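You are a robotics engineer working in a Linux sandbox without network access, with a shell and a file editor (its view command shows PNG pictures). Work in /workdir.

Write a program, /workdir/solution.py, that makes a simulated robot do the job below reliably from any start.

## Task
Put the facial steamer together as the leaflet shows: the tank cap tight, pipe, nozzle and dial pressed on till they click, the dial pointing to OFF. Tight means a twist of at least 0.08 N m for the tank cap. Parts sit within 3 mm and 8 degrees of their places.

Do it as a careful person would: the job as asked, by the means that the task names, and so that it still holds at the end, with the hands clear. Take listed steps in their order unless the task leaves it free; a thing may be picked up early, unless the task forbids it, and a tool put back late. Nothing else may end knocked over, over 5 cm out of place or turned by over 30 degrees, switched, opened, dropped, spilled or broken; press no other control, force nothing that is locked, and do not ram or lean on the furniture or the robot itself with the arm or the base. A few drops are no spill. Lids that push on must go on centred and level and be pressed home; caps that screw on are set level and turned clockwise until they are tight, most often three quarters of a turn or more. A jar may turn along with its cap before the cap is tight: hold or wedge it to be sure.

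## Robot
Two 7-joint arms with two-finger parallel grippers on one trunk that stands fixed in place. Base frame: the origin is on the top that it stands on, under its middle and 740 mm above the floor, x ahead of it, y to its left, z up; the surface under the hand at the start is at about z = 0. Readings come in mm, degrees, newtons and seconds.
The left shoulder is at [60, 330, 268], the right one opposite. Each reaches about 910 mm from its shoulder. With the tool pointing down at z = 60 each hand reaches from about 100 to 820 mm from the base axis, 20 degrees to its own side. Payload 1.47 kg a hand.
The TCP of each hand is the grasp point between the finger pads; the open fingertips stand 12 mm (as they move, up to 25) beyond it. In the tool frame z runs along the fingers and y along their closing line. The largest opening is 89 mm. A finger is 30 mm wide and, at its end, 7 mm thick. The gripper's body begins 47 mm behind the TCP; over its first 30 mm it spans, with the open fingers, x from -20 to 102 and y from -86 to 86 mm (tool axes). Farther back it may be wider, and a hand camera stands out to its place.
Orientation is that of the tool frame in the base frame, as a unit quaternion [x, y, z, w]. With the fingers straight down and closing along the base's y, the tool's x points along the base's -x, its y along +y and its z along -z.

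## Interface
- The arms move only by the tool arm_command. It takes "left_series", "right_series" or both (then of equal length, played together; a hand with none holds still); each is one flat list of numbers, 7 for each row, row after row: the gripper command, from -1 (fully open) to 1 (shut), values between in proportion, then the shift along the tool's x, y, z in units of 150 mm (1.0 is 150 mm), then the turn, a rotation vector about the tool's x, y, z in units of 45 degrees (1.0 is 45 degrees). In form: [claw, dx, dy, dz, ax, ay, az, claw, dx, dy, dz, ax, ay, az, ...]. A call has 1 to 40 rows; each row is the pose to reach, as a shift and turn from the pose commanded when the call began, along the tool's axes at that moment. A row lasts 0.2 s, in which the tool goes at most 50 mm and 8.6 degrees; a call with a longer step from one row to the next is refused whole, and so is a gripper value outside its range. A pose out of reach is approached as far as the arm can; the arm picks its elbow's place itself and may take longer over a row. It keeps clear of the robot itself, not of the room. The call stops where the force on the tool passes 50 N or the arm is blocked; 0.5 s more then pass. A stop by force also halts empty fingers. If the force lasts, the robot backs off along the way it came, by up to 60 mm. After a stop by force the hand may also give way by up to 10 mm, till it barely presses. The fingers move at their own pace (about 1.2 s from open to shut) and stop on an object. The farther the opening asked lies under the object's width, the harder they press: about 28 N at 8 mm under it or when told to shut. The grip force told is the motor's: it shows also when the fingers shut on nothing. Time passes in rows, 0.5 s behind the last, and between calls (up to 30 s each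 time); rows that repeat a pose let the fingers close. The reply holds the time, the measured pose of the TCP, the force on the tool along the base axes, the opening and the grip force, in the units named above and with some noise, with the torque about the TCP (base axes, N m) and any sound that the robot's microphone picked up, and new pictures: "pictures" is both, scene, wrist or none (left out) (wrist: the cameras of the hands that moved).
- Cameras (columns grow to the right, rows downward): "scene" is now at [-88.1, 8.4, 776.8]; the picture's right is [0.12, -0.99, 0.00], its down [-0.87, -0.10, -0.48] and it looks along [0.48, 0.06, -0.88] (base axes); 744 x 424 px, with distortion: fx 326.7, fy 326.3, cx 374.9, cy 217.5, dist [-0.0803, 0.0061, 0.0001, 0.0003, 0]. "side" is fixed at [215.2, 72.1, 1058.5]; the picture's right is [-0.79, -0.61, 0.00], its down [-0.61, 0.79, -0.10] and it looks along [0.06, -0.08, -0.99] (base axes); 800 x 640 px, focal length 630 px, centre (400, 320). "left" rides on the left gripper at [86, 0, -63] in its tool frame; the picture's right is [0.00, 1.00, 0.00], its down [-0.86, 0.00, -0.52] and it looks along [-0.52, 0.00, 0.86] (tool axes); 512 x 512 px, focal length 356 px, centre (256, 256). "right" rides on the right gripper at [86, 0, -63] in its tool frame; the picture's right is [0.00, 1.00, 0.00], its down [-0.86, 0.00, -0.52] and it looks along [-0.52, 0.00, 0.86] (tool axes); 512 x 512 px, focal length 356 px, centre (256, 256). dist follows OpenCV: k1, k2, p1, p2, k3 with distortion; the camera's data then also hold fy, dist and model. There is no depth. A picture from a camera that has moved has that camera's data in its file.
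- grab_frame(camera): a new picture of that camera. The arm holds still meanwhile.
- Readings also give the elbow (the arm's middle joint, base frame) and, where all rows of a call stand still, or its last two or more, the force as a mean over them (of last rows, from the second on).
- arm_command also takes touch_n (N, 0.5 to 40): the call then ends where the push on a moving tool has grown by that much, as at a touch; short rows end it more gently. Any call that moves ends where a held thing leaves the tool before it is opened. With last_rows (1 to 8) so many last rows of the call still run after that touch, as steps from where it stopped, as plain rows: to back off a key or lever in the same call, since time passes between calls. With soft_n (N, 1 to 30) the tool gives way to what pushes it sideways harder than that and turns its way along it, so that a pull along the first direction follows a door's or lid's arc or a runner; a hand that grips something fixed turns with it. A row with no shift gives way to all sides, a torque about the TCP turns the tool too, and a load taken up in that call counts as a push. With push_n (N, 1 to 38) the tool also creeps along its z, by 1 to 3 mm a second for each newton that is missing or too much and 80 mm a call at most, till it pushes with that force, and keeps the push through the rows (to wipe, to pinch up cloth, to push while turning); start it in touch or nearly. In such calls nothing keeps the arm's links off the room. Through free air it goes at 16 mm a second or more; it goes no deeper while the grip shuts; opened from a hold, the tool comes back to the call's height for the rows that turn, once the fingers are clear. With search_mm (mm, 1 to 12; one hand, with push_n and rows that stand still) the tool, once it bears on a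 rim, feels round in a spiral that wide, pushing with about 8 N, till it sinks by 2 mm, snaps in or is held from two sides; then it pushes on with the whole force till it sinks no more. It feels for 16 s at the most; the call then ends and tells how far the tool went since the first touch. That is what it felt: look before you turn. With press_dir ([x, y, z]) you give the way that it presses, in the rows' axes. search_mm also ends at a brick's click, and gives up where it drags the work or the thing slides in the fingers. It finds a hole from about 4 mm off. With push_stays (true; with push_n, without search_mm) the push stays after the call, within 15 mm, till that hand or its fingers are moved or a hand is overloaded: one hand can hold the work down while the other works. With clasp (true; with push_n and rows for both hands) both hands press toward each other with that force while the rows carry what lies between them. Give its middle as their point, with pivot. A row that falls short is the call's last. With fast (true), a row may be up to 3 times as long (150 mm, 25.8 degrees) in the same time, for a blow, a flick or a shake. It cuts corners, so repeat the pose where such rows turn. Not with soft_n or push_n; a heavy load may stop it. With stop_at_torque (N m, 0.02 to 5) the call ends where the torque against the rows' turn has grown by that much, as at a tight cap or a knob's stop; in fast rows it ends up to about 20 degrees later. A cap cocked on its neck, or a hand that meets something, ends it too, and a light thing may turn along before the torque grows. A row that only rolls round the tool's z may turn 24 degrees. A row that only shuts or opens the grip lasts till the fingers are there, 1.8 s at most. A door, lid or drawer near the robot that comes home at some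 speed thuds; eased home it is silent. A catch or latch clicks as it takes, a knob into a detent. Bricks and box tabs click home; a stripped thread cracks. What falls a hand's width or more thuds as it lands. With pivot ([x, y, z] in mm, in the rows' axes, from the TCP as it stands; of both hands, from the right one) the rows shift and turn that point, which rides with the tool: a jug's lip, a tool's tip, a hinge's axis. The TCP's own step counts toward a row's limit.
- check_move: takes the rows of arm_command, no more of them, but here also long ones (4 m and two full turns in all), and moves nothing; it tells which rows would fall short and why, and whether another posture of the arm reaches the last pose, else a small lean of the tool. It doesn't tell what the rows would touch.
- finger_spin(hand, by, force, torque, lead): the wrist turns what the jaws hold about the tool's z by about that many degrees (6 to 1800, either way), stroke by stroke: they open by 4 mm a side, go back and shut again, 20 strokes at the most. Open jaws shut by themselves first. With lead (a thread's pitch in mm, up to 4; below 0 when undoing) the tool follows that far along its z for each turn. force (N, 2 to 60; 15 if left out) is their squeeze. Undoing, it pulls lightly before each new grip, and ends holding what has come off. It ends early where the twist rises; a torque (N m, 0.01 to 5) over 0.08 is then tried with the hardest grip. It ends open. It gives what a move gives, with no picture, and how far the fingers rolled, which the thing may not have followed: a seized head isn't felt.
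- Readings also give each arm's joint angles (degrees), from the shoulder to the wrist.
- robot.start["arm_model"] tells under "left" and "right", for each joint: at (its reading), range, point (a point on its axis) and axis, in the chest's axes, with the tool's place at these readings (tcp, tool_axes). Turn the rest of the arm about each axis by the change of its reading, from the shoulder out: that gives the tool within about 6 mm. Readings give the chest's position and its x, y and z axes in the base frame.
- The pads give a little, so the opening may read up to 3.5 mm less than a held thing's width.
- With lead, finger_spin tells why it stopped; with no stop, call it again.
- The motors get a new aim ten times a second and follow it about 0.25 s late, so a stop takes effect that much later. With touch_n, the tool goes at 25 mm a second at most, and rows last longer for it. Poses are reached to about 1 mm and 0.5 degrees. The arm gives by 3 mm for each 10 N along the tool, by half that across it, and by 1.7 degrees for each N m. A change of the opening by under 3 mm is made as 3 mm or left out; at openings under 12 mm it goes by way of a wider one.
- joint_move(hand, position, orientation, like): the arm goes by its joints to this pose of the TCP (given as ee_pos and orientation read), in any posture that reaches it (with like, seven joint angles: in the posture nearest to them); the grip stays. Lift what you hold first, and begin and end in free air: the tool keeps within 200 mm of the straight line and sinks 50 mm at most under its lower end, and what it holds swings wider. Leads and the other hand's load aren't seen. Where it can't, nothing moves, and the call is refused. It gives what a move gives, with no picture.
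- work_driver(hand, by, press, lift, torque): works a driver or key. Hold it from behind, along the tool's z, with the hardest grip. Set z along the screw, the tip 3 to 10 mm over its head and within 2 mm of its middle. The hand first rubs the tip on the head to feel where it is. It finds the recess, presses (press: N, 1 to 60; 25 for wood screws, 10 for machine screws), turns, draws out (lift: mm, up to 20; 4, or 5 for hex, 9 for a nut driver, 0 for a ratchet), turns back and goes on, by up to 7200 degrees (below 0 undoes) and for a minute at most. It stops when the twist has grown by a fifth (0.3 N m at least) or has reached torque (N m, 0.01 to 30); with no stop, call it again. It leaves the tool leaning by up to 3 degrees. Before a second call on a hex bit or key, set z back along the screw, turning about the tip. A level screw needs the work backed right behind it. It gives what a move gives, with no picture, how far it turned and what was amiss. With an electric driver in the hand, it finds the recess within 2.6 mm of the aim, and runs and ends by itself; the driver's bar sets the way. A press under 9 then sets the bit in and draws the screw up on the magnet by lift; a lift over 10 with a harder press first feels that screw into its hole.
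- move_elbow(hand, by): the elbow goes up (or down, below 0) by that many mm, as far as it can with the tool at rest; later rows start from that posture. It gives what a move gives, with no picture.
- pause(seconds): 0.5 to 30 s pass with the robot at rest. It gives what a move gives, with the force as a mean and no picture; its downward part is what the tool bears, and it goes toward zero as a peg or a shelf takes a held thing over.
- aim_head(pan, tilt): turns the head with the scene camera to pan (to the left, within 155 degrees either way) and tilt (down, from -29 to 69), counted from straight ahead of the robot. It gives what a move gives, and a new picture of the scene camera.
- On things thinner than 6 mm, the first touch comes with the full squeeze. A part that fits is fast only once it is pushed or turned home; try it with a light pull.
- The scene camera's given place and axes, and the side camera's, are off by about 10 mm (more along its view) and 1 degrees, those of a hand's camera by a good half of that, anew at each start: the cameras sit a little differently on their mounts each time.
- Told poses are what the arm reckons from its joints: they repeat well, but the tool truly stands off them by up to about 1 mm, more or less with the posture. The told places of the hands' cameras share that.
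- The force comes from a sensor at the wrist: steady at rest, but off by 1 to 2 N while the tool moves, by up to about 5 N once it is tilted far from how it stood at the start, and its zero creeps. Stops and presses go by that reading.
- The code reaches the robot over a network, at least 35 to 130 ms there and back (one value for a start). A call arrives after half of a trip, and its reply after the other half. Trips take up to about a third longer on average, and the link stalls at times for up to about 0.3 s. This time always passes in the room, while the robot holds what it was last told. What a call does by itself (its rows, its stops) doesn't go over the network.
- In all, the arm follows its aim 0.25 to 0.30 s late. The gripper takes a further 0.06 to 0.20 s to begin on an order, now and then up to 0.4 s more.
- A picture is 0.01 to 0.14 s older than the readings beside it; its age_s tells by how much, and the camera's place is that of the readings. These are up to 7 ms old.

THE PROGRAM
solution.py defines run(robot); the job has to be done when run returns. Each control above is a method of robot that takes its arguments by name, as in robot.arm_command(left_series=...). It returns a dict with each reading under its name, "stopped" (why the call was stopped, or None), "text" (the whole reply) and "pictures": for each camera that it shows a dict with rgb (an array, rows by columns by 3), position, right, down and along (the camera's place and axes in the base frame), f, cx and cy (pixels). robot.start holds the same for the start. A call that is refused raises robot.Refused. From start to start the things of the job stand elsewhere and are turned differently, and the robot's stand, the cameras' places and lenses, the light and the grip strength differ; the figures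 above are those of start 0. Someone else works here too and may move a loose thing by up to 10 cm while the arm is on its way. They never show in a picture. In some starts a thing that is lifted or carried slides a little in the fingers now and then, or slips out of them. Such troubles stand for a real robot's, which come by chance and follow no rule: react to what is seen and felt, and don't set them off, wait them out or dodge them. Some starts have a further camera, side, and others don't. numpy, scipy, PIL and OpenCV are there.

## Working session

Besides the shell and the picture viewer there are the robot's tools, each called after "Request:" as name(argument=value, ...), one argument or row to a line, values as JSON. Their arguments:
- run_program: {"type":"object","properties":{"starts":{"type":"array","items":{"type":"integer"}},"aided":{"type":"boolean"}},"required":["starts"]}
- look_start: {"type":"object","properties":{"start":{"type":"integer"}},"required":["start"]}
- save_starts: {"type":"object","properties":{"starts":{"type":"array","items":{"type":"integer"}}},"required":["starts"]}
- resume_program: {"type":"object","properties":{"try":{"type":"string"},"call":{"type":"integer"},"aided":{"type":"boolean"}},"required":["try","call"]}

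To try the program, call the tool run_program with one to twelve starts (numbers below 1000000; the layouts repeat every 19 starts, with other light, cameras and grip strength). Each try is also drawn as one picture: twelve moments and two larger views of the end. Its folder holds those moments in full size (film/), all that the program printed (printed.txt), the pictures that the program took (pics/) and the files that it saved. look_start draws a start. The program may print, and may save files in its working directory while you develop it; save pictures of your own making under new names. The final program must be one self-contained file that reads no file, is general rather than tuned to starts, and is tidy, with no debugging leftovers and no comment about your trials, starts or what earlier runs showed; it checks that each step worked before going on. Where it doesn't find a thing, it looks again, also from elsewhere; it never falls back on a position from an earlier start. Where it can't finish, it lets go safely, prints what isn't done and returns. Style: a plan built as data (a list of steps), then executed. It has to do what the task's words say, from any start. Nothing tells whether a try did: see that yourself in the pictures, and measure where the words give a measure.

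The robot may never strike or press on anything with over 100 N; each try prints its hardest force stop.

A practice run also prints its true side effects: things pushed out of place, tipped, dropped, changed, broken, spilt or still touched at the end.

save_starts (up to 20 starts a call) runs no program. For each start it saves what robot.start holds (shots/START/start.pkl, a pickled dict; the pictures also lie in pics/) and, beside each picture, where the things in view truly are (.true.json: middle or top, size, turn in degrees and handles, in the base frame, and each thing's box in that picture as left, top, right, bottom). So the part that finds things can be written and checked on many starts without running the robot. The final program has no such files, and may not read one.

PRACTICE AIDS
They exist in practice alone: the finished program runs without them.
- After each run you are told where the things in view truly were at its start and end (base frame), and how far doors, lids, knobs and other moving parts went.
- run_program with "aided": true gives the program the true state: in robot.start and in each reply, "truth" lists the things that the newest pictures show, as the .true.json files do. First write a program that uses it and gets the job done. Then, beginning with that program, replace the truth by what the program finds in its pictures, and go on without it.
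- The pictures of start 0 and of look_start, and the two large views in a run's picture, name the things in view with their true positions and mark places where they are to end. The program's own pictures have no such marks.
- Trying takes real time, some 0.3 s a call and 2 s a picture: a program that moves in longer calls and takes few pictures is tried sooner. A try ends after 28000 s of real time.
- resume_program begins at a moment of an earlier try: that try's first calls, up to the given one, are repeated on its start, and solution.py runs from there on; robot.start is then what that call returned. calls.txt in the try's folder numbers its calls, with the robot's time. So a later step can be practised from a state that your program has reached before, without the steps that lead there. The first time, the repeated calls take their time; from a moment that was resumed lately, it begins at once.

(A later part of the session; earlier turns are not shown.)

```bash
cd /workdir && cat src/c_vision.py src/d_hand.py
```

```text
# ----------------------------------------------------------------------------
# Seeing: a thing's edges are projected into a picture and compared with it
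# ----------------------------------------------------------------------------

CHANNELS = np.array([(0.33, 0.33, 0.33), (1.5, -2.1, 0.6), (0.3, 0.9, -1.2)], np.float32)  # light, red, yellow
HUES = {"yellow": (0, 0, 1), "green": (0, -1, 0), "blue": (0, -0.5, -0.85), "pink": (0, 1, 0),
        "dark": (-1, 0, 0), "grey": (0, 0, -1)}
CLEAR_EDGE = 0.035  # the change per pixel, as a share of the brightness
DIRECTIONS = 16
SCAN_POINTS = 70


class View:
    """A picture without distortion, and the pose of its camera (x right, y down, z along)."""

    def __init__(self, picture, camera=None):
        self.camera = told_camera(picture) if camera is None else camera
        self.focal = np.array([picture["f"], picture.get("fy", picture["f"])])
        self.centre = np.array([picture["cx"], picture["cy"]]) - 0.5
        rgb = np.asarray(picture["rgb"], np.float32)
        if "dist" in picture:
            lens = np.eye(3)
            lens[:2] = np.c_[np.diag(self.focal), self.centre]
            rgb = cv2.undistort(rgb, lens, np.asarray(picture["dist"], float))
        self.colours = cv2.GaussianBlur(rgb @ CHANNELS.T, (0, 0), 0.6)
        self.size = np.array(rgb.shape[1::-1])

    @property
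    def eye(self):
        return self.camera[:3, 3]

    def depth(self, points):
        return (points - self.eye) @ self.camera[:3, 2]

    def scale(self, point):
        """The size of a pixel at this point."""
        return max(float(self.depth(point)), 60.0) / self.focal[0]

    def project(self, points):
        local = (points - self.eye) @ self.camera[:3, :3]
        return local[..., :2] / np.maximum(local[..., 2:], 1.0) * self.focal + self.centre

    def rays(self, pixels):
        return np.c_[(pixels - self.centre) / self.focal, np.ones(len(pixels))] @ self.camera[:3, :3].T

    def shows(self, pixels, margin=4):
        return ((pixels >= margin) & (pixels < self.size - margin)).all(axis=-1)

    def sample(self, pixels):
        at = [pixels[..., 1], pixels[..., 0]]
        return np.stack([map_coordinates(self.colours[..., k], at, order=1, mode="nearest") for k in range(3)], -1)


def told_camera(picture):
    camera = np.eye(4)
    camera[:3, :3] = Rotation.from_matrix(np.c_[picture["right"], picture["down"], picture["along"]]).as_matrix()
    camera[:3, 3] = picture["position"]
    return camera


@dataclass
class Outline:
    """The edges of a thing that a view should show."""
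    points: np.ndarray      # in the thing's frame
    normals: np.ndarray     # in the picture, away from the side that has the hue
    hues: np.ndarray        # the colour that falls off along the normal; zero where it is not known
    rim: np.ndarray         # whether the edge parts two solids, or one from the background
    trust: np.ndarray
    shown: float            # the share of its edges that are neither hidden nor outside the picture


def outline(view, solids, where, others=(), spacing=4.0):
    """The outline of solids at a pose, behind the scene of others, with a point every few pixels."""
    scene = placed(solids, where)
    step = spacing * view.scale(where[:3, 3])
    points, ahead, trust = [], [], []
    for solid, frame in scene:
        if solid.trust:
            along, direction = solid.lines(apply(inverse(frame), view.eye), step)
            points.append(apply(frame, along))
            ahead.append(apply(frame, along + 0.1 * direction))
            trust.append(np.full(len(along), solid.trust))
    points, trust = np.vstack(points), np.concatenate(trust)
    pixels, depth = view.project(points), view.depth(points)
    normals = (view.project(np.vstack(ahead)) - pixels)[:, ::-1] * (1, -1)
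    normals /= np.linalg.norm(normals, axis=1, keepdims=True) + 1e-9
    depths, tints = (found.reshape(3, -1) for found in
                     cast(scene, view.eye, view.rays(np.vstack([pixels, pixels - normals, pixels + normals]))))
    facing = depths[0] > depth - 1.0
    keep = facing & view.shows(pixels) & (cast(others, view.eye, view.rays(pixels))[0] > depth - 1.0)
    rim, hues, flip = tints[1] != tints[2], np.zeros((len(points), 3)), np.zeros(len(points), bool)
    for tint, hue in reversed(HUES.items()):
        tinted = rim & (tints[1:] == tint).any(axis=0)
        hues[tinted], flip[tinted] = hue, tints[2, tinted] == tint
    normals[flip] *= -1
    return Outline(apply(inverse(where), points[keep]), normals[keep], hues[keep], rim[keep], trust[keep],
                   keep.sum() / max(facing.sum(), 1))


def edge_strength(fall, hues):
    """How strongly a fall of colour across an edge speaks for it."""
    plain = np.linalg.norm(fall, axis=-1)
    return np.where(hues.any(axis=-1), np.maximum(0.15 * plain + (fall * hues).sum(axis=-1), 0), plain)


def find_edges(view, shape, where, reach):
    """For each point of an outline, how far along its normal the picture has an edge, and how clear it is."""
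    pixels = view.project(apply(where, shape.points))
    steps = np.arange(-reach - 1.5, reach + 1.6, 0.5)
    across = pixels[:, None] + steps[:, None] * shape.normals[:, None]
    along = shape.normals[:, None, ::-1] * (1, -1)
    profile = sum(view.sample(across + shift * along) for shift in (-1.2, 0, 1.2)) / 3
    fall = (profile[:, :-4] - profile[:, 4:]) / (2 * profile[..., :1].mean(axis=1, keepdims=True) + 40)
    beyond = profile[:, -3:].mean(axis=1, keepdims=True)
    fall[..., 1:] -= fall[..., :1] * beyond[..., 1:] / (beyond[..., :1] + 5)  # a shadow changes no hue
    strength = edge_strength(fall, shape.hues[:, None])
    before, middle, after = strength[:, :-2], strength[:, 1:-1], strength[:, 2:]
    peaks = np.where((middle >= before) & (middle > after), middle, 0)
    pick = np.arange(len(pixels)), (peaks * np.exp(-(steps[3:-3] / reach) ** 2)).argmax(axis=1)
    bend = np.minimum(before[pick] - 2 * middle[pick] + after[pick], -1e-9)
    offsets = steps[3:-3][pick[1]] + np.clip(0.25 * (before[pick] - after[pick]) / bend, -0.25, 0.25)
    return offsets, np.tanh(peaks[pick] / CLEAR_EDGE) ** 2


class Match:
    """The edges that one view shows of a thing, as lines on which the points of its outline should lie."""

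    def __init__(self, view, solids, where, others, reach):
        self.view, self.shape = view, outline(view, solids, where, others)
        self.offsets, self.clearness = find_edges(view, self.shape, where, reach)
        self.lines = self.across(where) + self.offsets
        self.weights = self.clearness * self.shape.trust * np.where(self.shape.rim, 1.0, 0.5)
        self.tolerance = 0.7 + 0.3 / self.shape.trust / view.scale(where[:3, 3])

    def across(self, where):
        return (self.view.project(apply(where, self.shape.points)) * self.shape.normals).sum(axis=1)

    def misfit(self, where, scatter):
        """Residuals in units of their scatter, with the far ones played down."""
        error = (self.across(where) - self.lines) / scatter
        return np.sqrt(self.weights * np.log1p(error ** 2)) * np.sign(error)

    def support(self):
        """The share of the outline's rim that has a clear edge close by."""
        counts = self.shape.trust * np.where(self.shape.rim, 1.0, 0.15)
        return float(counts @ (self.clearness * (np.abs(self.offsets) < self.tolerance)) / (counts.sum() + 1e-6))


@dataclass
class Sighting:
    pose: np.ndarray
    support: float
    shown: float


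def nudged(where, change, axes):
    """The pose after a shift and a turn about its origin, both given along the axes of another pose."""
    frame = axes.copy()
    frame[:3, 3] = where[:3, 3]
    return frame @ pose(change[:3], change[3:]) @ inverse(frame) @ where


def refine(view, solids, guess, others, slack, reach=5.0, axes=ORIGIN):
    """The pose near guess that fits the picture best; slack tells how unsure each of its six measures is."""
    slack = np.array(slack, float)
    spread = np.diag(slack)[:, slack > 0]
    change, where = np.zeros(spread.shape[1]), guess
    for span in (reach, reach, (reach + 2) / 2, 2.0):
        match = Match(view, solids, where, others, span)
        change = least_squares(lambda c: np.r_[match.misfit(nudged(guess, spread @ c, axes), span / 4), c],
                               change, max_nfev=8).x
        where = nudged(guess, spread @ change, axes)
    match = Match(view, solids, where, others, 3.0)
    return Sighting(where, match.support(), match.shape.shown)


class EdgeMaps:
    """A shrunken picture's answer to edges of each direction and hue that lie within a pixel of each place."""

    def __init__(self, view, shrink):
        self.shrink = shrink
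        small = cv2.resize(view.colours, None, fx=1 / shrink, fy=1 / shrink, interpolation=cv2.INTER_AREA)
        light = np.maximum(small[..., :1], 0) + 20
        relative = np.dstack([np.log(light), small[..., 1:] / light])
        self.slopes = [cv2.Sobel(relative, cv2.CV_32F, *order, scale=1 / 8) for order in ((1, 0), (0, 1))]
        self.maps = {}

    def answer(self, hue, direction):
        if (hue, direction) not in self.maps:
            cos, sin, _ = heading(direction * 360 / DIRECTIONS).astype(np.float32)
            x, y = self.slopes
            strength = edge_strength(-cos * x - sin * y, np.array(hue, np.float32))
            strength -= np.abs(edge_strength(sin * x - cos * y, np.array(hue, np.float32)) +
                               edge_strength(cos * y - sin * x, np.array(hue, np.float32))) / 2
            answer = cv2.dilate(np.tanh(np.maximum(strength, 0) / (2 * CLEAR_EDGE)), np.ones((3, 3)))
            self.maps[hue, direction] = np.pad(answer, 1)
        return self.maps[hue, direction]

    def score(self, view, shape, rest, spots):
        """The mean answer to a sample of the outline's points, with the thing on each of the spots."""
        counts = np.cumsum(np.sqrt(shape.trust) * np.where(shape.rim, 1.0, 0.3))
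        sample = np.searchsorted(counts, (np.arange(SCAN_POINTS) + 0.5) / SCAN_POINTS * counts[-1])
        limit = np.array(self.slopes[0].shape[1::-1]) + 1
        total = 0.0
        for point, normal, hue in zip(apply(rest, shape.points[sample]), shape.normals[sample], shape.hues[sample]):
            column, row = np.clip((view.project(spots + point) + 0.5) / self.shrink + 1, 0, limit).astype(int).T
            total += self.answer(tuple(hue), round(bearing(normal) * DIRECTIONS / 360) % DIRECTIONS)[row, column]
        return total / SCAN_POINTS * shape.shown


def scan(view, thing, rests, spots, step, count=4):
    """The few likeliest poses of a thing that stands in one of the rests on one of the spots."""
    spots = spots[view.shows(view.project(spots)) & (view.depth(spots) > 60)]
    if not len(spots):
        return []
    scale = view.scale(np.median(spots, axis=0))
    maps = EdgeMaps(view, max(1.0, step / scale / 2))
    spacing = max(3.0, (thing.radius + thing.height / 3) / scale / 6)
    tiles = np.unique(spots[:, :2] // (0.3 * scale * view.focal[0]), axis=0, return_inverse=True)[1].ravel()
    scores = np.zeros((len(rests), len(spots)))
    for tile in range(tiles.max() + 1):
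        members = tiles == tile
        middle = spots[members].mean(axis=0)
        for row, rest in enumerate(rests):
            shape = outline(view, thing.solids, shifted(rest, middle), spacing=spacing)
            if shape.shown > 0.4:
                scores[row, members] = maps.score(view, shape, rest, spots[members])
    found = []
    while len(found) < count and scores.max() > 0.25:
        row, column = np.unravel_index(scores.argmax(), scores.shape)
        found.append(shifted(rests[row], spots[column]))
        alike = [np.linalg.norm(turn_of(inverse(rests[row]) @ rest)) < 40 for rest in rests]
        scores[np.ix_(alike, np.linalg.norm(spots - spots[column], axis=1) < 4 * step)] = 0
    return found


def solve_mount(shots, mount):
    """Where a camera sits on its wrist, from views of the body at rest.

    Each shot holds a view, the wrist's pose, what hides the body and the body's pose as that view alone gave it.
    Returns the mount, the body's pose and the least support that any view gives them.
    """
    spread = np.array([8, 8, 8, 0.8, 0.8, 0.8, 50, 50, 20])
    last = shots[-1][3]

    def unpack(change):
        x, y, yaw = (change * spread)[6:]
        return (mount @ pose(*(change * spread)[:6].reshape(2, 3)),
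                upright(last[0, 3] + x, last[1, 3] + y, 0, bearing(last[:, 0]) + yaw))

    def seen_as(change):
        seat, body = unpack(change)
        return [view.camera @ inverse(wrist @ seat) @ body for view, wrist, _, _ in shots]

    def matched(poses, span):
        return [Match(view, BODY.solids, where, others, span) for (view, _, others, _), where in zip(shots, poses)]

    def residuals(change, matches, scatter):
        return np.concatenate([m.misfit(where, scatter) for m, where in zip(matches, seen_as(change))] + [change])

    change, poses = np.zeros(len(spread)), [shot[3] for shot in shots]
    for span, scatter in ((3, 8.0), (4, 1.0), (2, 0.5), (2, 0.4)):
        change = least_squares(residuals, change, args=(matched(poses, span), scatter), max_nfev=15).x
        poses = seen_as(change)
    return (*unpack(change), min(match.support() for match in matched(poses, 3)))


def mark_offset(view, dial):
    """By how much the dark line on the dial's top is turned from the dial's -x; None if it does not stand out."""
    angles = np.arange(0, 360, 2.0)
    spokes = np.array([[heading(angle) * radius + UP * DIAL.height for radius in np.arange(4, 10.1, 0.5)]
                       for angle in angles])
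    redness = view.sample(view.project(apply(dial, spokes))) @ (1.0, 0.4, 0.0)
    level = np.log(np.maximum(redness, 0) + 10).mean(axis=1)
    dip = np.minimum(np.roll(level, 14), np.roll(level, -14)) - level
    if dip.max() < 0.12:
        return None
    near = (dip.argmax() + np.arange(-12, 13)) % len(angles)
    weights = np.maximum(np.linspace(*level[near[[0, -1]]], len(near)) - level[near] - dip.max() / 3, 0)
    return bearing(-sum(weight * heading(angle) for weight, angle in zip(weights, angles[near])))


# ----------------------------------------------------------------------------
# A hand
# ----------------------------------------------------------------------------

class Trouble(Exception):
    """Something went otherwise than planned."""


POINTING_DOWN = pose(turn=(0, 180, 0))
CAMERA_OFFSET, CAMERA_HEIGHT, CAMERA_SLOPE = 86.0, 63.0, 0.6  # roughly; enough to aim the camera
WRIST_LIMIT = 165.0
ROW_SHIFT, ROW_TURN = 40.0, 8.0
GIVE_DOWN, GIVE_ASIDE, BEND = 0.5, 0.3, 0.22  # mm for each newton: along a push, across, and outward under a push
FINGER_ROOM = 13.0    # how much wider than a part the fingers open


def yaw_of(tool):
    return bearing(tool[:, 1]) - 90.0


class Hand:
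    def __init__(self, robot, side):
        self.robot, self.side = robot, side
        self.outward = 1 if side == "left" else -1
        self.shoulder = np.array([60.0, 330.0 * self.outward, 0.0])
        self.mount = None       # the camera's pose on the wrist
        self.calibrated = False
        self.part = None        # what it holds
        self.held = None        # that part's pose in the tool frame
        self.clicked = False
        self.read(robot.start)
        self.aim, self.opening = self.tool, self.width  # as last commanded

    def read(self, reply):
        side = self.side
        turn = Rotation.from_quat(reply[f"{side}_orientation"]).as_rotvec(degrees=True)
        self.tool = pose(reply[f"{side}_ee_pos"], turn)
        self.force = np.array(reply.get(f"{side}_mean force", reply[f"{side}_force"]), float)
        self.torque = np.array(reply[f"{side}_ft_torque"], float)
        self.width = reply[f"{side}_width"]
        self.last_joint = reply[f"{side}_joint angles"][-1] * self.outward
        self.stopped = reply.get("stopped")
        self.clicked |= any(line.startswith("heard") and ("snap" in line or "click" in line)
                            for line in reply.get("text", "").splitlines())

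    # Geometry of the arm

    def polar(self, tool):
        """A pose as bearing and distance from the shoulder, height, wrist angle and lean."""
        offset = tool[:3, 3] - self.shoulder
        lean = turn_of(inverse(upright(0, 0, 0, yaw_of(tool)) @ POINTING_DOWN) @ tool)
        wrist = wrap(yaw_of(tool) - bearing(offset) - 180)
        return np.array([bearing(offset), math.hypot(*offset[:2]), offset[2], wrist, *lean])

    def from_polar(self, angle, distance, height, wrist=0.0, *lean):
        spot = self.shoulder + heading(angle) * distance + UP * height
        return upright(*spot, angle + 180 + wrist) @ POINTING_DOWN @ pose(turn=lean or (0, 0, 0))

    def wrist_angle(self, tool):
        """Zero with the camera on the side away from the shoulder, in the middle of the wrist's range."""
        return self.polar(tool)[3]

    def route(self, start, goal, shift=ROW_SHIFT, turn=ROW_TURN):
        """Poses on an arc round the shoulder, along which the wrist stays within its range."""
        first = self.polar(start)
        if start is self.aim:
            first[3] = self.last_joint + wrap(first[3] - self.last_joint)
        change = self.polar(goal) - first
        if abs(wrap(change[3])) < 10:
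            change[3] = wrap(change[3])
        length = math.hypot(math.radians(change[0]) * (first[1] + max(change[1], 0)), *change[1:3])
        angle = abs(change[0] + change[3]) + np.linalg.norm(change[4:])
        count = math.ceil(max(length / shift, angle / turn, 1))
        return [self.from_polar(*(first + change * (k + 1) / count)) for k in range(count)]

    def overlooking(self, point, height, wrist=0.0):
        """The pose at this height from which the camera looks at a point."""
        yaw = bearing(point - self.shoulder) + 180 + wrist
        back = (height + CAMERA_HEIGHT - point[2]) * CAMERA_SLOPE - CAMERA_OFFSET
        return upright(*(point - heading(yaw) * back)[:2], height, yaw) @ POINTING_DOWN

    def hang(self):
        """How far the fingers or what they hold may reach below the TCP."""
        return 30.0 if self.part is None else max(30.0, np.linalg.norm(self.held[:3, 3]) + 5)

    def own_scene(self):
        """What the hand itself puts into its camera's picture."""
        scene = placed(finger_solids(self.width), self.tool)
        return scene + (placed(self.part.solids, self.tool @ self.held) if self.part else [])

    # Moves

    def series(self, poses):
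        claw = float(np.clip(1 - 2 * self.opening / FULL_OPENING, -1, 1))
        steps = [inverse(self.aim) @ where for where in poses]
        return {f"{self.side}_series": [float(value) for step in steps
                                        for value in (claw, *step[:3, 3] / 150, *turn_of(step) / 45)]}

    def reaches(self, *goals):
        stops = [self.aim, *goals]
        poses = [where for start, goal in zip(stops, goals) for where in self.route(start, goal, 150, 60)]
        try:
            return "fall short" not in self.robot.check_move(**self.series(poses))["text"]
        except self.robot.Refused:
            return False

    def play(self, poses, **options):
        """Runs rows through these poses, and keeps track of the commanded pose, which the robot does not tell."""
        reply = self.robot.arm_command(**self.series(poses), **options)
        self.read(reply)
        goal = poses[-1]
        if "push_n" in options:
            self.aim = shifted(goal, UP * (self.tool[2, 3] - GIVE_DOWN * self.force[2] - goal[2, 3]))
        elif goal is not self.aim:
            on_goal = alike(goal, self.tool, 1.5, 1.5) and not self.stopped
            self.aim = shifted(goal, 0.3 * (self.tool - goal)[:3, 3]) if on_goal else self.tool
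        if self.part and abs(self.width - self.part.width) > 4:
            name, self.part = self.part.name, None
            raise Trouble(f"the {name} left the fingers")
        return reply

    def move(self, goal, within=3.0):
        for _ in range(3):
            poses = self.route(self.aim, goal) + [goal]
            for first in range(0, len(poses), 20):
                self.play(poses[first:first + 20])
                if self.stopped:
                    raise Trouble(f"the {self.side} hand was stopped on its way")
            if alike(goal, self.tool, within, 1.5):
                return
        if not alike(goal, self.tool, 3, 2):
            raise Trouble(f"the {self.side} hand fell short")

    def settle(self, goal):
        self.move(goal, within=1.0)

    def rise(self, height):
        if self.tool[2, 3] < height - 3:
            self.move(shifted(self.tool, UP * (height - self.tool[2, 3])), within=8)

    def feel(self, drop, force=4.0, shift=1.5):
        """Goes straight down by at most drop, or up if that is below 0; tells whether a touch ended it."""
        count = int(np.clip(math.ceil(abs(drop) / shift), 1, 40))
        self.play([shifted(self.aim, -UP * drop * (k + 1) / count) for k in range(count)], touch_n=force)
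        return bool(self.stopped)

    def set_opening(self, opening):
        self.opening = opening
        self.play([self.aim] * 3)

    def let_go(self):
        self.part = None
        self.set_opening(min(self.width + FINGER_ROOM, FULL_OPENING))

    def push(self, force, line=None, **options):
        """Presses straight down. The arm bends outward under the load; given a pose, it is kept over that."""
        aside = np.zeros(3)
        if line is not None and self.force[2] > 3:
            outward = heading(bearing(self.tool[:3, 3] - self.shoulder))
            aside = (line - self.tool)[:3, 3] + GIVE_ASIDE * self.force - BEND * (force - self.force[2]) * outward
        poses = [shifted(self.aim, aside * (1, 1, 0) * min((k + 1) / 3, 1)) for k in range(7)]
        self.play(poses, push_n=force, press_dir=[float(value) for value in -UP @ self.aim[:3, :3]], **options)

    def look(self):
        picture = self.play([self.aim], pictures="wrist")["pictures"][self.side]
        self.wrist = told_camera(picture)
        self.wrist[:3, 3] = self.tool[:3, 3]
        if self.mount is None:
            self.mount = inverse(self.wrist) @ told_camera(picture)
        return View(picture, self.wrist @ self.mount)
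```

```bash
cd /workdir && cat src/e_bench.py src/g_plan.py
```

```text
# ----------------------------------------------------------------------------
# The bench: what is known of the things on it, and how that is kept true
# ----------------------------------------------------------------------------

LOOKOUT = 295.0     # a height of the TCP that clears everything in the room
PARK = (22.0, 255.0)  # bearing and distance from the shoulder
ASTRAY = 125.0      # how far from its last place a thing is looked for first
SURE, LIKELY = 0.62, 0.5  # the support that finds a thing, and that which confirms it
SHOWN = 0.55


def rests(thing, step, yaw=0.0, sweep=None):
    """Upright poses that stand for all of a thing's yaws, or for those within sweep of yaw."""
    span = thing.period if sweep is None else 2 * sweep
    count = max(1, math.ceil(span / math.degrees(1.5 * step / min(1.2 * thing.radius, 110))))
    return [upright(0, 0, 0, yaw + span * ((k + 0.5) / count - 0.5)) for k in range(count)]


def patch(centre, reach, step):
    """A grid of spots on the table round a point."""
    side = np.arange(-reach, reach + 0.1, step)
    offsets = np.stack(np.meshgrid(side, side, 0.0), axis=-1).reshape(-1, 3)
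    return offsets[np.linalg.norm(offsets, axis=1) <= reach] + (*centre[:2], 0)


def best(sightings, least):
    """The sighting with the most support, if that is enough."""
    sightings = [s for s in sightings if s.shown >= SHOWN and s.support >= least]
    return max(sightings, key=lambda s: s.support, default=None)


class Bench:
    def __init__(self, robot):
        self.robot = robot
        self.hands = [Hand(robot, side) for side in ("left", "right")]
        self.hand = self.hands[0]   # the one at work; the other is parked
        self.body = None
        self.trays = []
        self.loose = {}             # part: its pose in the base frame
        self.mounted = {}           # part: its pose in the body's frame

    # What stands where

    def assembly(self, *without):
        """The solids of the body and of what is mounted on it."""
        return BODY.solids + [solid for part, where in self.mounted.items() if part not in without
                              for solid in fixed(part.solids, where)]

    def scene(self, *without):
        scene = [item for tray in self.trays for item in placed(TRAY_WALLS, tray)]
        scene += [item for part, where in self.loose.items() if part not in without
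                  for item in placed(part.solids, where)]
        return scene + placed(self.assembly(*without), self.body)

    def stack(self, part):
        """The mounted parts that share a part's axis."""
        return [other for other in self.mounted if SEATS[other].spot == SEATS[part].spot and other is not part]

    def top(self, parts):
        return max((self.mounted[part][2, 3] + part.height for part in parts), default=0.0)

    def grounded(self, spots):
        """The spots, each at the height of what is under it."""
        for tray in self.trays:
            spots[(np.abs(apply(inverse(tray), spots)[:, :2]) < (118, 88)).all(axis=1), 2] = TRAY_FLOOR
        spots[(np.abs(apply(inverse(self.body), spots)[:, :2]) < (85, 62)).all(axis=1), 2] = DECK
        return spots

    # Getting about

    def park(self, hand):
        hand.move(shifted(hand.tool, UP * (LOOKOUT - hand.tool[2, 3])))
        spot = hand.from_polar(0 if hand.side == "left" else -22, 300, LOOKOUT, np.clip(hand.last_joint, -130, 130))
        if gap(hand.tool, spot) > 10:
            hand.move(spot)

    def use(self, hand):
        if hand is not self.hand:
            self.park(self.hand)
            self.hand = hand
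        return hand

    def nearest_hands(self, *points):
        """The hands that can see truly, the one with the shortest way to all points first."""
        hands = [self.hand] if self.hand.part else [hand for hand in self.hands if hand.calibrated]
        return sorted(hands, key=lambda hand: sum(np.linalg.norm((p - hand.shoulder)[:2]) ** 4 for p in points))

    def above(self, goal):
        """The pose over goal at which the hand and its load clear all parts."""
        tallest = max(TRAY_FLOOR + PIPE.height, self.top(self.mounted) + 8)
        return shifted(goal, UP * max(tallest + 20 + self.hand.hang() - goal[2, 3], 0))

    def fly(self, goal):
        """Up, across, and no farther down than is clear of all parts."""
        hand, goal = self.hand, self.above(goal)
        hand.rise(goal[2, 3] if goal[2, 3] > 290 else self.above(hand.tool)[2, 3])
        hand.move(goal)

    def overlook(self, point, height, wrist=0.0):
        """A view of a point by the nearest hand that gets there; None if neither does."""
        for hand in self.nearest_hands(point):
            goal = self.use(hand).overlooking(point, height, wrist)
            if hand.reaches(self.above(hand.tool), self.above(goal)):
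                self.fly(goal)
                return hand.look()
        return None

    # Seeing the body

    def scan_body(self, view, guess, reach, sweep, lifts=(0,), slack=(8, 8, 1, 0, 0, 5)):
        """The body within reach and sweep of a guess, lifted by one of the lifts where the camera is not yet true."""
        solids, hidden = self.assembly(), self.hand.own_scene()
        thing = Thing("assembly", solids, 60, BODY.height)
        turns = [shifted(rest, UP * lift) for rest in rests(thing, 3, bearing(guess[:, 0]), sweep) for lift in lifts]
        guesses = scan(view, thing, turns, patch(guess[:3, 3], reach, 3), 3, 3)
        return best([refine(view, solids, where, hidden, slack, 6) for where in guesses], SURE)

    def see_body(self, view):
        """Brings the body's pose up to date; tells whether it stands where it stood."""
        level = shifted(self.body, -UP * self.body[2, 3])
        found = best([refine(view, self.assembly(), level, self.hand.own_scene(), (2, 2, 0.2, 0, 0, 2), 6)], LIKELY)
        found = found or self.scan_body(view, level, 20, 10)
        for height, wrist in ((230, 0), (LOOKOUT, 0), (LOOKOUT, 70), (LOOKOUT, -70)):
            if found is None:
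                self.hand.rise(height)
                view, level = self.overlook(self.body[:3, 3], height, wrist), None
                found = view and self.scan_body(view, self.body, ASTRAY + 20, 60)
        if found is None:
            raise Trouble("the body is not to be seen")
        stayed = level is not None and gap(found.pose, self.body) < 4
        self.body = found.pose
        return stayed

    # Seeing the loose things

    def scan_tray(self, view, centre):
        guesses = scan(view, TRAY, rests(TRAY, 8), patch(centre, 200, 8), 8, 3)
        found = best([refine(view, TRAY.solids, where, self.hand.own_scene(), (20, 20, 0, 0, 0, 10), 6)
                      for where in guesses if gap(where, self.body) > 120], LIKELY)
        if found:
            self.trays = [tray for tray in self.trays if gap(tray, found.pose) > 150] + [found.pose]
        return found and found.pose

    def fit_part(self, view, part, guess):
        slack = (5, 5, 0, 0, 0, 20 if part.period else 0)
        return refine(view, part.solids, guess, self.scene(part) + self.hand.own_scene(), slack, 4)

    def scan_part(self, view, part, centre, reach):
        spots = self.grounded(patch(centre, reach, part.grain))
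        return [self.fit_part(view, part, guess)
                for guess in scan(view, part, rests(part, part.grain), spots, part.grain, 3)]

    def note(self, view, part, found):
        where = found.pose
        if part is DIAL:
            where = upright(*where[:3, 3], bearing(self.loose.get(DIAL, where)[:, 0]))
            where = where @ upright(0, 0, 0, mark_offset(view, where) or 0)
        self.loose[part] = where

    def track(self, view, part):
        """Brings a loose part's pose up to date; tells whether the view shows it."""
        last = self.loose[part]
        there = self.fit_part(view, part, last)
        if there.shown < SHOWN:
            return False
        found = best([there], SURE) or best([there] + self.scan_part(view, part, last[:3, 3], 12), LIKELY)
        found = found or best(self.scan_part(view, part, last[:3, 3], ASTRAY), SURE)
        if found:
            self.note(view, part, found)
        return found is not None

    def track_round(self, view, part):
        """Tracks a part and its neighbours; tells whether the view shows the part."""
        near = [other for other in PARTS if other in self.loose and gap(self.loose[other], self.loose[part]) < 200]
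        return part in [other for other in near if self.track(view, other)]

    def missing(self):
        return [part for part in PARTS if part not in (*self.loose, *self.mounted, self.hand.part)]

    def search(self, points):
        """Looks round each of the points, from several sides, until no part is missing."""
        for wrist in (0, 70, -70):
            for point in points:
                view = self.overlook(point, LOOKOUT, wrist) if self.missing() else None
                tray = view and self.scan_tray(view, point)
                if tray is not None:
                    point = tray[:3, 3]
                    view = self.overlook(point, 220, wrist)
                for part in self.missing() if view else ():
                    found = best(self.scan_part(view, part, point, 140 if wrist == 0 else 220), SURE)
                    if found:
                        self.note(view, part, found)
        if self.missing():
            raise Trouble("not to be seen: the " + ", the ".join(part.name for part in self.missing()))

    def tray_places(self):
        """Where trays are known or likely to stand: on either side of the body."""
        beside = [self.body[:3, 3] * (1, 1, 0) + (0, side * 290, 0) for side in (-1, 1)]
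        return [min([tray[:3, 3] for tray in self.trays if np.linalg.norm(tray[:3, 3] - point) < 200] or [point],
                    key=np.linalg.norm) for point in beside]


# ----------------------------------------------------------------------------
# The plan
# ----------------------------------------------------------------------------

@dataclass(frozen=True)
class Step:
    aim: str
    part: Thing
    actions: tuple


MOUNT = (take, bring, insert, release, press_home)
PLAN = [
    Step("find the body", BODY, (find_body,)),
    Step("find the parts", TRAY, (find_parts,)),
    Step("put the filter in its seat", FILTER, MOUNT),
    Step("put the tank over the filter", TANK, MOUNT),
    Step("start the cap on the tank", CAP, (take, bring, insert, turn_stroke, release)),
    Step("screw the cap tight", CAP, (screw_down, tighten)),
    Step("click the pipe into its socket", PIPE, MOUNT),
    Step("put the basket in the pipe", BASKET, MOUNT),
    Step("put the wick in the basket", WICK, MOUNT),
    Step("click the nozzle onto the pipe", NOZZLE, MOUNT),
    Step("click the dial on, pointing to OFF", DIAL, MOUNT),
    Step("take the hands away", BODY, (park_both,)),
]


ATTEMPTS = 3


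def back_off(bench, step):
    """After trouble: takes the hand up and away, and makes no claim about a part that is not known to be home."""
    hand, part = bench.hand, step.part
    if hand.part in bench.mounted:
        hand.let_go()
    elif part is not CAP and part in bench.mounted:
        bench.loose[part] = bench.body @ bench.mounted.pop(part)
    hand.rise(bench.above(hand.tool)[2, 3])


def carry_out(bench, step):
    for _ in range(ATTEMPTS):
        try:
            for action in step.actions:
                action(bench, step.part)
            return True
        except Trouble as trouble:
            print(f"Trying to {step.aim}: {trouble}.")
            back_off(bench, step)
    return False


def run(robot):
    bench = Bench(robot)
    for number, step in enumerate(PLAN):
        if not carry_out(bench, step):
            print("Not done: " + "; ".join(left.aim for left in PLAN[number:]) + ".")
            return
    print("The steamer is put together.")
```

```bash
cd /workdir && cat src/f_work.py
```

```text
# ----------------------------------------------------------------------------
# Getting ready
# ----------------------------------------------------------------------------

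HEAD_AIMS = ((0, 63), (-30, 63), (30, 63), (0, 45))
WORK_AREA = (280, -60)
CALIBRATION_VIEWS = (  # the TCP's height, the wrist's angle, and how far to the side of the body the camera looks
    (175, -80, 35), (175, 80, -35), (130, 0, 45), (130, 0, -45))
UNTRUE_LIFTS, UNTRUE_SLACK = (-12, 0, 12), (10, 10, 10, 1, 1, 5)


def park_both(bench, _=None):
    for hand in bench.hands:
        hand.rise(LOOKOUT)
    for hand in bench.hands:
        bench.park(hand)


def body_guesses(bench):
    """Poses at which the head camera makes out the body, the likeliest of each picture first."""
    for pan, tilt in HEAD_AIMS:
        park_both(bench)
        view = View(bench.robot.aim_head(pan=pan, tilt=tilt)["pictures"]["scene"])
        spots = patch(WORK_AREA, 420, 5)
        spots = spots[np.abs(spots[:, 0] - WORK_AREA[0]) < 200]
        sightings = [refine(view, BODY.solids, guess, [], (20, 20, 10, 0, 0, 10), 4)
                     for guess in scan(view, BODY, rests(BODY, 9), spots, 5, 3)]
        yield from (s.pose for s in sorted(sightings, key=lambda s: -s.support) if s.support > LIKELY)


def shot_of_body(bench, goal, reach, sweep):
    """One of the shots that solve_mount takes; None if the hand does not get there or does not see the body."""
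    hand = bench.hand
    if not hand.reaches(goal):
        return None
    hand.move(goal)
    view = hand.look()
    found = bench.scan_body(view, shifted(bench.body, -UP * bench.body[2, 3]), reach, sweep, UNTRUE_LIFTS, UNTRUE_SLACK)
    if found is None:
        return None
    bench.body = upright(*found.pose[:2, 3], 0, bearing(found.pose[:, 0]))
    return view, hand.wrist, hand.own_scene(), found.pose


def calibrate(bench, hand):
    """Finds how a hand's camera sits on its wrist, from views of the body all round."""
    bench.use(hand)
    for _ in range(3):
        hand.rise(LOOKOUT)
        shots = [shot_of_body(bench, hand.overlooking(bench.body[:3, 3] + UP * DECK, LOOKOUT), ASTRAY + 20, 45)]
        for height, wrist, aside in CALIBRATION_VIEWS if shots[0] else ():
            goal = hand.overlooking(bench.body[:3, 3] + UP * DECK, height, wrist) @ pose((0, aside, 0))
            shots.append(shot_of_body(bench, goal, 30, 8))
        shots = [shot for shot in shots if shot]
        if not shots:
            return
        if len(shots) >= 4:
            mount, body, support = solve_mount(shots, hand.mount)
            if support > SURE:
                hand.mount, hand.calibrated, bench.body = mount, True, body
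                return


def find_body(bench, _):
    """Finds the body, and sets the camera of each hand that is near enough to work on it."""
    for guess in body_guesses(bench):
        bench.body = guess
        for hand in bench.hands:
            if np.linalg.norm(guess[:2, 3] - hand.shoulder[:2]) < 500 and not hand.calibrated:
                calibrate(bench, hand)
        if any(hand.calibrated for hand in bench.hands):
            return
    raise Trouble("the body is not to be seen")


def find_parts(bench, _):
    bench.search(bench.tray_places())


# ----------------------------------------------------------------------------
# Choosing how the hand comes at a place
# ----------------------------------------------------------------------------

LEANS = (0, -8, 8, -15, 15, -22, 22)
SIGHT_LINE = segment(np.array([CAMERA_OFFSET, 0, -CAMERA_HEIGHT]), np.array([40.0, 0, -15]), 4)[0]


class Approach:
    """Rates poses of the hand at one place, among the things round it."""

    def __init__(self, bench, centre, opening, without, wrist=0.0):
        self.bench, self.hand, self.wrist = bench, bench.hand, wrist
        self.relief = Relief(bench.scene(*without), centre)
        self.skin = hand_skin(opening)
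        self.reached = {}

    def cost(self, tool):
        wrist = self.hand.wrist_angle(tool)
        room = self.relief.room(apply(tool, self.skin)) if abs(wrist) <= WRIST_LIMIT else 0
        if room == 0:
            return math.inf
        blind = self.relief.room(apply(tool, SIGHT_LINE)) < 10
        lean = 180 - tilt_of(tool)
        return 60 / room + 4 * blind + 0.25 * lean + ((wrist - self.wrist) / 80) ** 2

    def in_reach(self, tool):
        key = tuple(np.round(tool, 2).ravel())
        if key not in self.reached:
            self.reached[key] = self.hand.reaches(self.bench.above(self.hand.tool), self.bench.above(tool), tool)
        return self.reached[key]

    def cheapest(self, tools, tries=25):
        """The pose with the least cost that the arm reaches, and that cost."""
        for cost, tool in sorted(((self.cost(tool), tool) for tool in tools), key=lambda item: item[0])[:tries]:
            if cost < math.inf and self.in_reach(tool):
                return tool, cost
        return None, math.inf


def seat_approach(bench, part):
    wrist = STROKE if part is CAP else 0.0
    centre = apply(bench.body, SEATS[part].spot)
    return Approach(bench, centre, part.width + FINGER_ROOM, [part] + bench.stack(part), wrist)


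def seated(bench, part, grip):
    """The tool's poses with which a part in this grip is home."""
    spins = (0,) if SEATS[part].aimed else range(0, 360, 15)
    return [bench.body @ SEATS[part].pose() @ upright(0, 0, 0, spin) @ grip for spin in spins]


def choose_grip(bench, part):
    """The tool's pose on a loose part with which a hand can both take it and set it on its seat."""
    where, seat = bench.loose[part], apply(bench.body, SEATS[part].spot)
    for hand in bench.nearest_hands(where[:3, 3], seat, seat):
        bench.use(hand)
        taking, setting = Approach(bench, where[:3, 3], part.width + FINGER_ROOM, [part]), seat_approach(bench, part)
        options = []
        for lean in LEANS:
            grips = [gripping(part, yaw, lean) for yaw in part.yaws]
            to_set = [min(map(setting.cost, seated(bench, part, grip))) for grip in grips[:None if SEATS[part].aimed else 1]]
            options += zip(np.add([taking.cost(where @ grip) for grip in grips], to_set), grips)
        for cost, grip in sorted(options, key=lambda option: option[0])[:40]:
            if cost < math.inf and taking.in_reach(where @ grip):
                if setting.cheapest(seated(bench, part, grip))[0] is not None:
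                    return grip
    raise Trouble(f"no hand can take the {part.name} to its seat")


# ----------------------------------------------------------------------------
# Taking a part and setting it on
# ----------------------------------------------------------------------------

SQUEEZE = 10.0  # how much narrower than a part the fingers are told to shut
FEEL_RADII = (0, 0.4, 0.7, 0.9, 1.1, 1.3, 1.5, 1.7, 1.9)


def come_over(bench, part):
    """Brings the open hand close over a loose part; returns the grip to take, or None if things have moved."""
    if part not in bench.loose:
        bench.search([bench.hand.tool[:3, 3] * (1, 1, 0)] + bench.tray_places() + [bench.body[:3, 3]])
    known = dict(bench.loose)
    grip = choose_grip(bench, part)
    hand = bench.hand
    hand.opening = part.width + FINGER_ROOM
    bench.fly(known[part] @ grip)
    for near in (False, True):
        if near:
            goal = shifted(bench.loose[part] @ grip, UP * (part.height - part.grip + 18))
            hand.move(goal)
        if not bench.track_round(hand.look(), part):
            del bench.loose[part]
            return None
        if not all(alike(where, bench.loose[other], 5, 12 if other is part else 360) for other, where in known.items()):
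            return None
    return grip


def take(bench, part):
    if bench.hand.part is part:
        return
    for _ in range(5):
        grip = come_over(bench, part)
        if grip is not None:
            break
    else:
        raise Trouble(f"the {part.name} does not show where it was")
    hand, goal = bench.hand, bench.loose[part] @ grip
    hand.settle(shifted(goal, UP * (part.height - part.grip + 5)))
    if hand.feel(hand.tool[2, 3] - goal[2, 3], force=6, shift=4):
        raise Trouble(f"the fingers met something beside the {part.name}")
    hand.set_opening(part.width - SQUEEZE)
    if abs(hand.width - part.width) > 3:
        raise Trouble(f"the fingers did not close on the {part.name}")
    held = inverse(hand.tool) @ bench.loose.pop(part)
    held[1, 3] = 0  # the jaws have centred it
    hand.part, hand.held, hand.clicked = part, held, False
    if hand.feel(-15, force=10, shift=5):
        bench.loose[part] = goal @ held
        hand.let_go()
        raise Trouble(f"the {part.name} does not lift")


def see_held(bench, view):
    """Brings the pose of the part in the fingers up to date: it may have slid or swung between the pads."""
    hand = bench.hand
    part, where = hand.part, hand.tool @ hand.held
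    fingers = placed(finger_solids(hand.width), hand.tool)
    still = refine(view, part.solids, where, fingers, (0.5, 0.5, 0, 0, 0, 0), 4)
    if part is DIAL:
        hand.held = hand.held @ upright(0, 0, 0, mark_offset(view, still.pose) or 0)


def see_seat(bench, view, part):
    """The pose of a part's seat, moved to where the top of what it goes on is seen."""
    seat, stack = bench.body @ SEATS[part].pose(), bench.stack(part)
    if part in (TANK, ) or not stack:
        return seat
    solids = [solid for other in stack for solid in fixed(other.solids, bench.mounted[other])]
    found = refine(view, solids, bench.body, bench.scene(*stack) + bench.hand.own_scene(), (1, 1, 0, 0, 0, 0), 3)
    return found.pose @ SEATS[part].pose() if found.support > LIKELY and gap(found.pose, bench.body) < 3 else seat


def bring(bench, part):
    """Carries the held part to just over its seat, in line with it."""
    hand, seat = bench.hand, SEATS[part]
    hover = max(seat.mouth, bench.top(bench.stack(part))) - seat.foot
    for _ in range(4):
        home, _ = seat_approach(bench, part).cheapest(seated(bench, part, inverse(hand.held)))
        if home is None:
            raise Trouble(f"the hand cannot set the {part.name} on its seat")
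        spin = inverse(bench.body @ seat.pose()) @ home @ hand.held
        bench.fly(home)
        if not bench.see_body(hand.look()):
            continue
        hand.move(shifted(bench.body @ seat.pose() @ spin @ inverse(hand.held), UP * (hover + 14)))
        view = hand.look()
        see_held(bench, view)
        if bench.see_body(view):
            hand.settle(shifted(see_seat(bench, view, part) @ spin @ inverse(hand.held), UP * (hover + 3)))
            return
    raise Trouble("the body does not stay where it is")


def foot_height(hand):
    return (hand.tool @ hand.held)[2, 3]


def insert(bench, part):
    """Lowers the held part into its seat; where it meets the rim, it is lifted and tried a little to the side."""
    hand, seat, start = bench.hand, SEATS[part], bench.hand.aim
    for k, radius in enumerate(FEEL_RADII):
        if radius:
            hand.move(shifted(start, heading(137.5 * k) * radius))
        hand.feel(foot_height(hand) - seat.foot + 2, force=3)
        line = hand.tool
        for force in sorted({6, seat.push}):
            if force == 6 or foot_height(hand) < seat.mouth - 0.5:
                hand.push(force, line)
        if foot_height(hand) < seat.mouth - 1.2:
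            return
    hand.move(start)
    raise Trouble(f"the {part.name} does not enter its seat")


def release(bench, part):
    """Lets go of a part on its seat, and looks whether it stands there."""
    hand, seat = bench.hand, SEATS[part]
    bench.mounted[part] = seat.pose(max(foot_height(hand), seat.foot))
    hand.let_go()
    hand.move(shifted(hand.tool, UP * (part.height - part.grip + 15)))
    view = hand.look()
    if not bench.see_body(view):
        raise Trouble("the body has moved")
    found = refine(view, part.solids, bench.body @ bench.mounted[part], bench.scene(part) + hand.own_scene(),
                   (1, 1, 0.1, 0, 0, 3 if part.period else 0), 4)
    if part is DIAL:
        mark_offset(view, found.pose)


def press_home(bench, part):
    """Feels with the fingertips how high a mounted part stands, and presses it down until it is home."""
    hand, seat = bench.hand, SEATS[part]
    home = bench.body @ seat.pose()
    proud = bench.mounted[part][2, 3] - seat.foot + 5
    tools = [shifted(home @ pressing(part, yaw, lean), UP * proud) for yaw in part.yaws for lean in LEANS]
    start, _ = Approach(bench, home[:3, 3], part.hollow, [], hand.wrist_angle(hand.tool)).cheapest(tools)
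    if start is None:
        raise Trouble(f"the hand cannot press on the {part.name}")
    if not alike(start, hand.tool, 40, 10):
        bench.fly(start)
    hand.set_opening(part.hollow)
    hand.settle(start)
    level = start[2, 3] - proud
    if not hand.feel(proud + 4):
        raise Trouble(f"the {part.name} is not on its seat")
    for force in (6, 13, 20, 26, 32, 38):
        hand.push(force, start)
        if hand.tool[2, 3] - level < 1.5 and (hand.clicked or not seat.clicks):
            break
    else:
        raise Trouble(f"the {part.name} does not go home")
    bench.mounted[part] = seat.pose()
    hand.move(shifted(hand.tool, UP * 20))


# ----------------------------------------------------------------------------
# The tank's cap
# ----------------------------------------------------------------------------

STROKE = 125.0      # the wrist's angle at either end of a stroke
SCREW_PUSH = 8.0
WEDGE_MOMENT = 0.6  # N m; tips the tank against its well so that it cannot turn along
TIGHT = 0.16        # N m


def twist_clockwise(hand, angle, step=20.0):
    count = math.ceil(angle / step)
    turns = [hand.aim @ upright(0, 0, 0, angle * (k + 1) / count) for k in range(count)]
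    hand.play(turns + turns[-1:] * 2, push_n=SCREW_PUSH)


def turn_stroke(bench, _=None):
    """Turns the held cap as far as the wrist goes; tells whether it went down its thread all the way."""
    hand = bench.hand
    angle, before = hand.wrist_angle(hand.tool) + STROKE, hand.tool[2, 3]
    while angle > 20 and not hand.reaches(hand.aim @ upright(0, 0, 0, angle)):
        angle -= 20
    twist_clockwise(hand, angle)
    return before - hand.tool[2, 3] > 0.6 * 3 * angle / 360


def regrip_cap(bench, wrist):
    """Takes the mounted cap anew, with the wrist turned back."""
    hand = bench.hand
    cap = bench.body @ bench.mounted[CAP]
    tools = [cap @ gripping(CAP, yaw, 0) for yaw in CAP.yaws]
    goal, _ = Approach(bench, cap[:3, 3], CAP.width + FINGER_ROOM, [CAP, TANK], wrist).cheapest(tools)
    if goal is None:
        raise Trouble("the hand cannot take the cap")
    hand.opening = CAP.width + FINGER_ROOM
    hand.move(shifted(goal, UP * 20))
    hand.settle(goal)
    hand.set_opening(CAP.width - SQUEEZE)
    hand.part, hand.held = CAP, inverse(hand.tool) @ cap
    zero = hand.force, hand.torque
    hand.push(SCREW_PUSH)
    return zero


def leave_cap(bench):
    hand = bench.hand
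    bench.mounted[CAP] = SEATS[CAP].pose(max(foot_height(hand), SEATS[CAP].foot))
    hand.let_go()
    hand.move(shifted(hand.tool, UP * 20))


def screw_down(bench, _):
    for _ in range(6):
        regrip_cap(bench, STROKE)
        sank = turn_stroke(bench)
        leave_cap(bench)
        if not sank or bench.mounted[CAP][2, 3] < SEATS[CAP].foot + 0.3:
            return


def tighten(bench, _):
    """Wedges the tank in its well by tipping it, and turns the cap until the twist is enough."""
    hand = bench.hand
    force, torque = regrip_cap(bench, 90)
    foot = apply(bench.body, SEATS[TANK].pose()[:3, 3])
    inward = (bench.body[:3, 3] - foot) * (1, 1, 0)
    axis = np.cross(UP, inward / np.linalg.norm(inward))

    def tipped(angle):
        return pose(foot) @ pose(turn=axis * angle) @ pose(-foot) @ hand.aim

    tip = 0
    while tip < 10 and -(hand.torque - torque + np.cross(hand.tool[:3, 3] - foot, hand.force - force) / 1000) @ axis < WEDGE_MOMENT:
        hand.play([tipped(1)] * 4, push_n=SCREW_PUSH)
        tip += 1
    twist = turned = 0
    while twist < TIGHT and turned < 170:
        angle = 9 if twist < 0.09 else 4
        twist_clockwise(hand, angle, 5)
        twist, turned = -(hand.torque - torque) @ hand.tool[:3, 2], turned + angle
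    hand.play([tipped(-tip * (k + 1) / 4) for k in range(4)])
    leave_cap(bench)
    if twist < TIGHT:
        raise Trouble("the cap is not yet tight")
    bench.mounted[CAP] = SEATS[CAP].pose()
```

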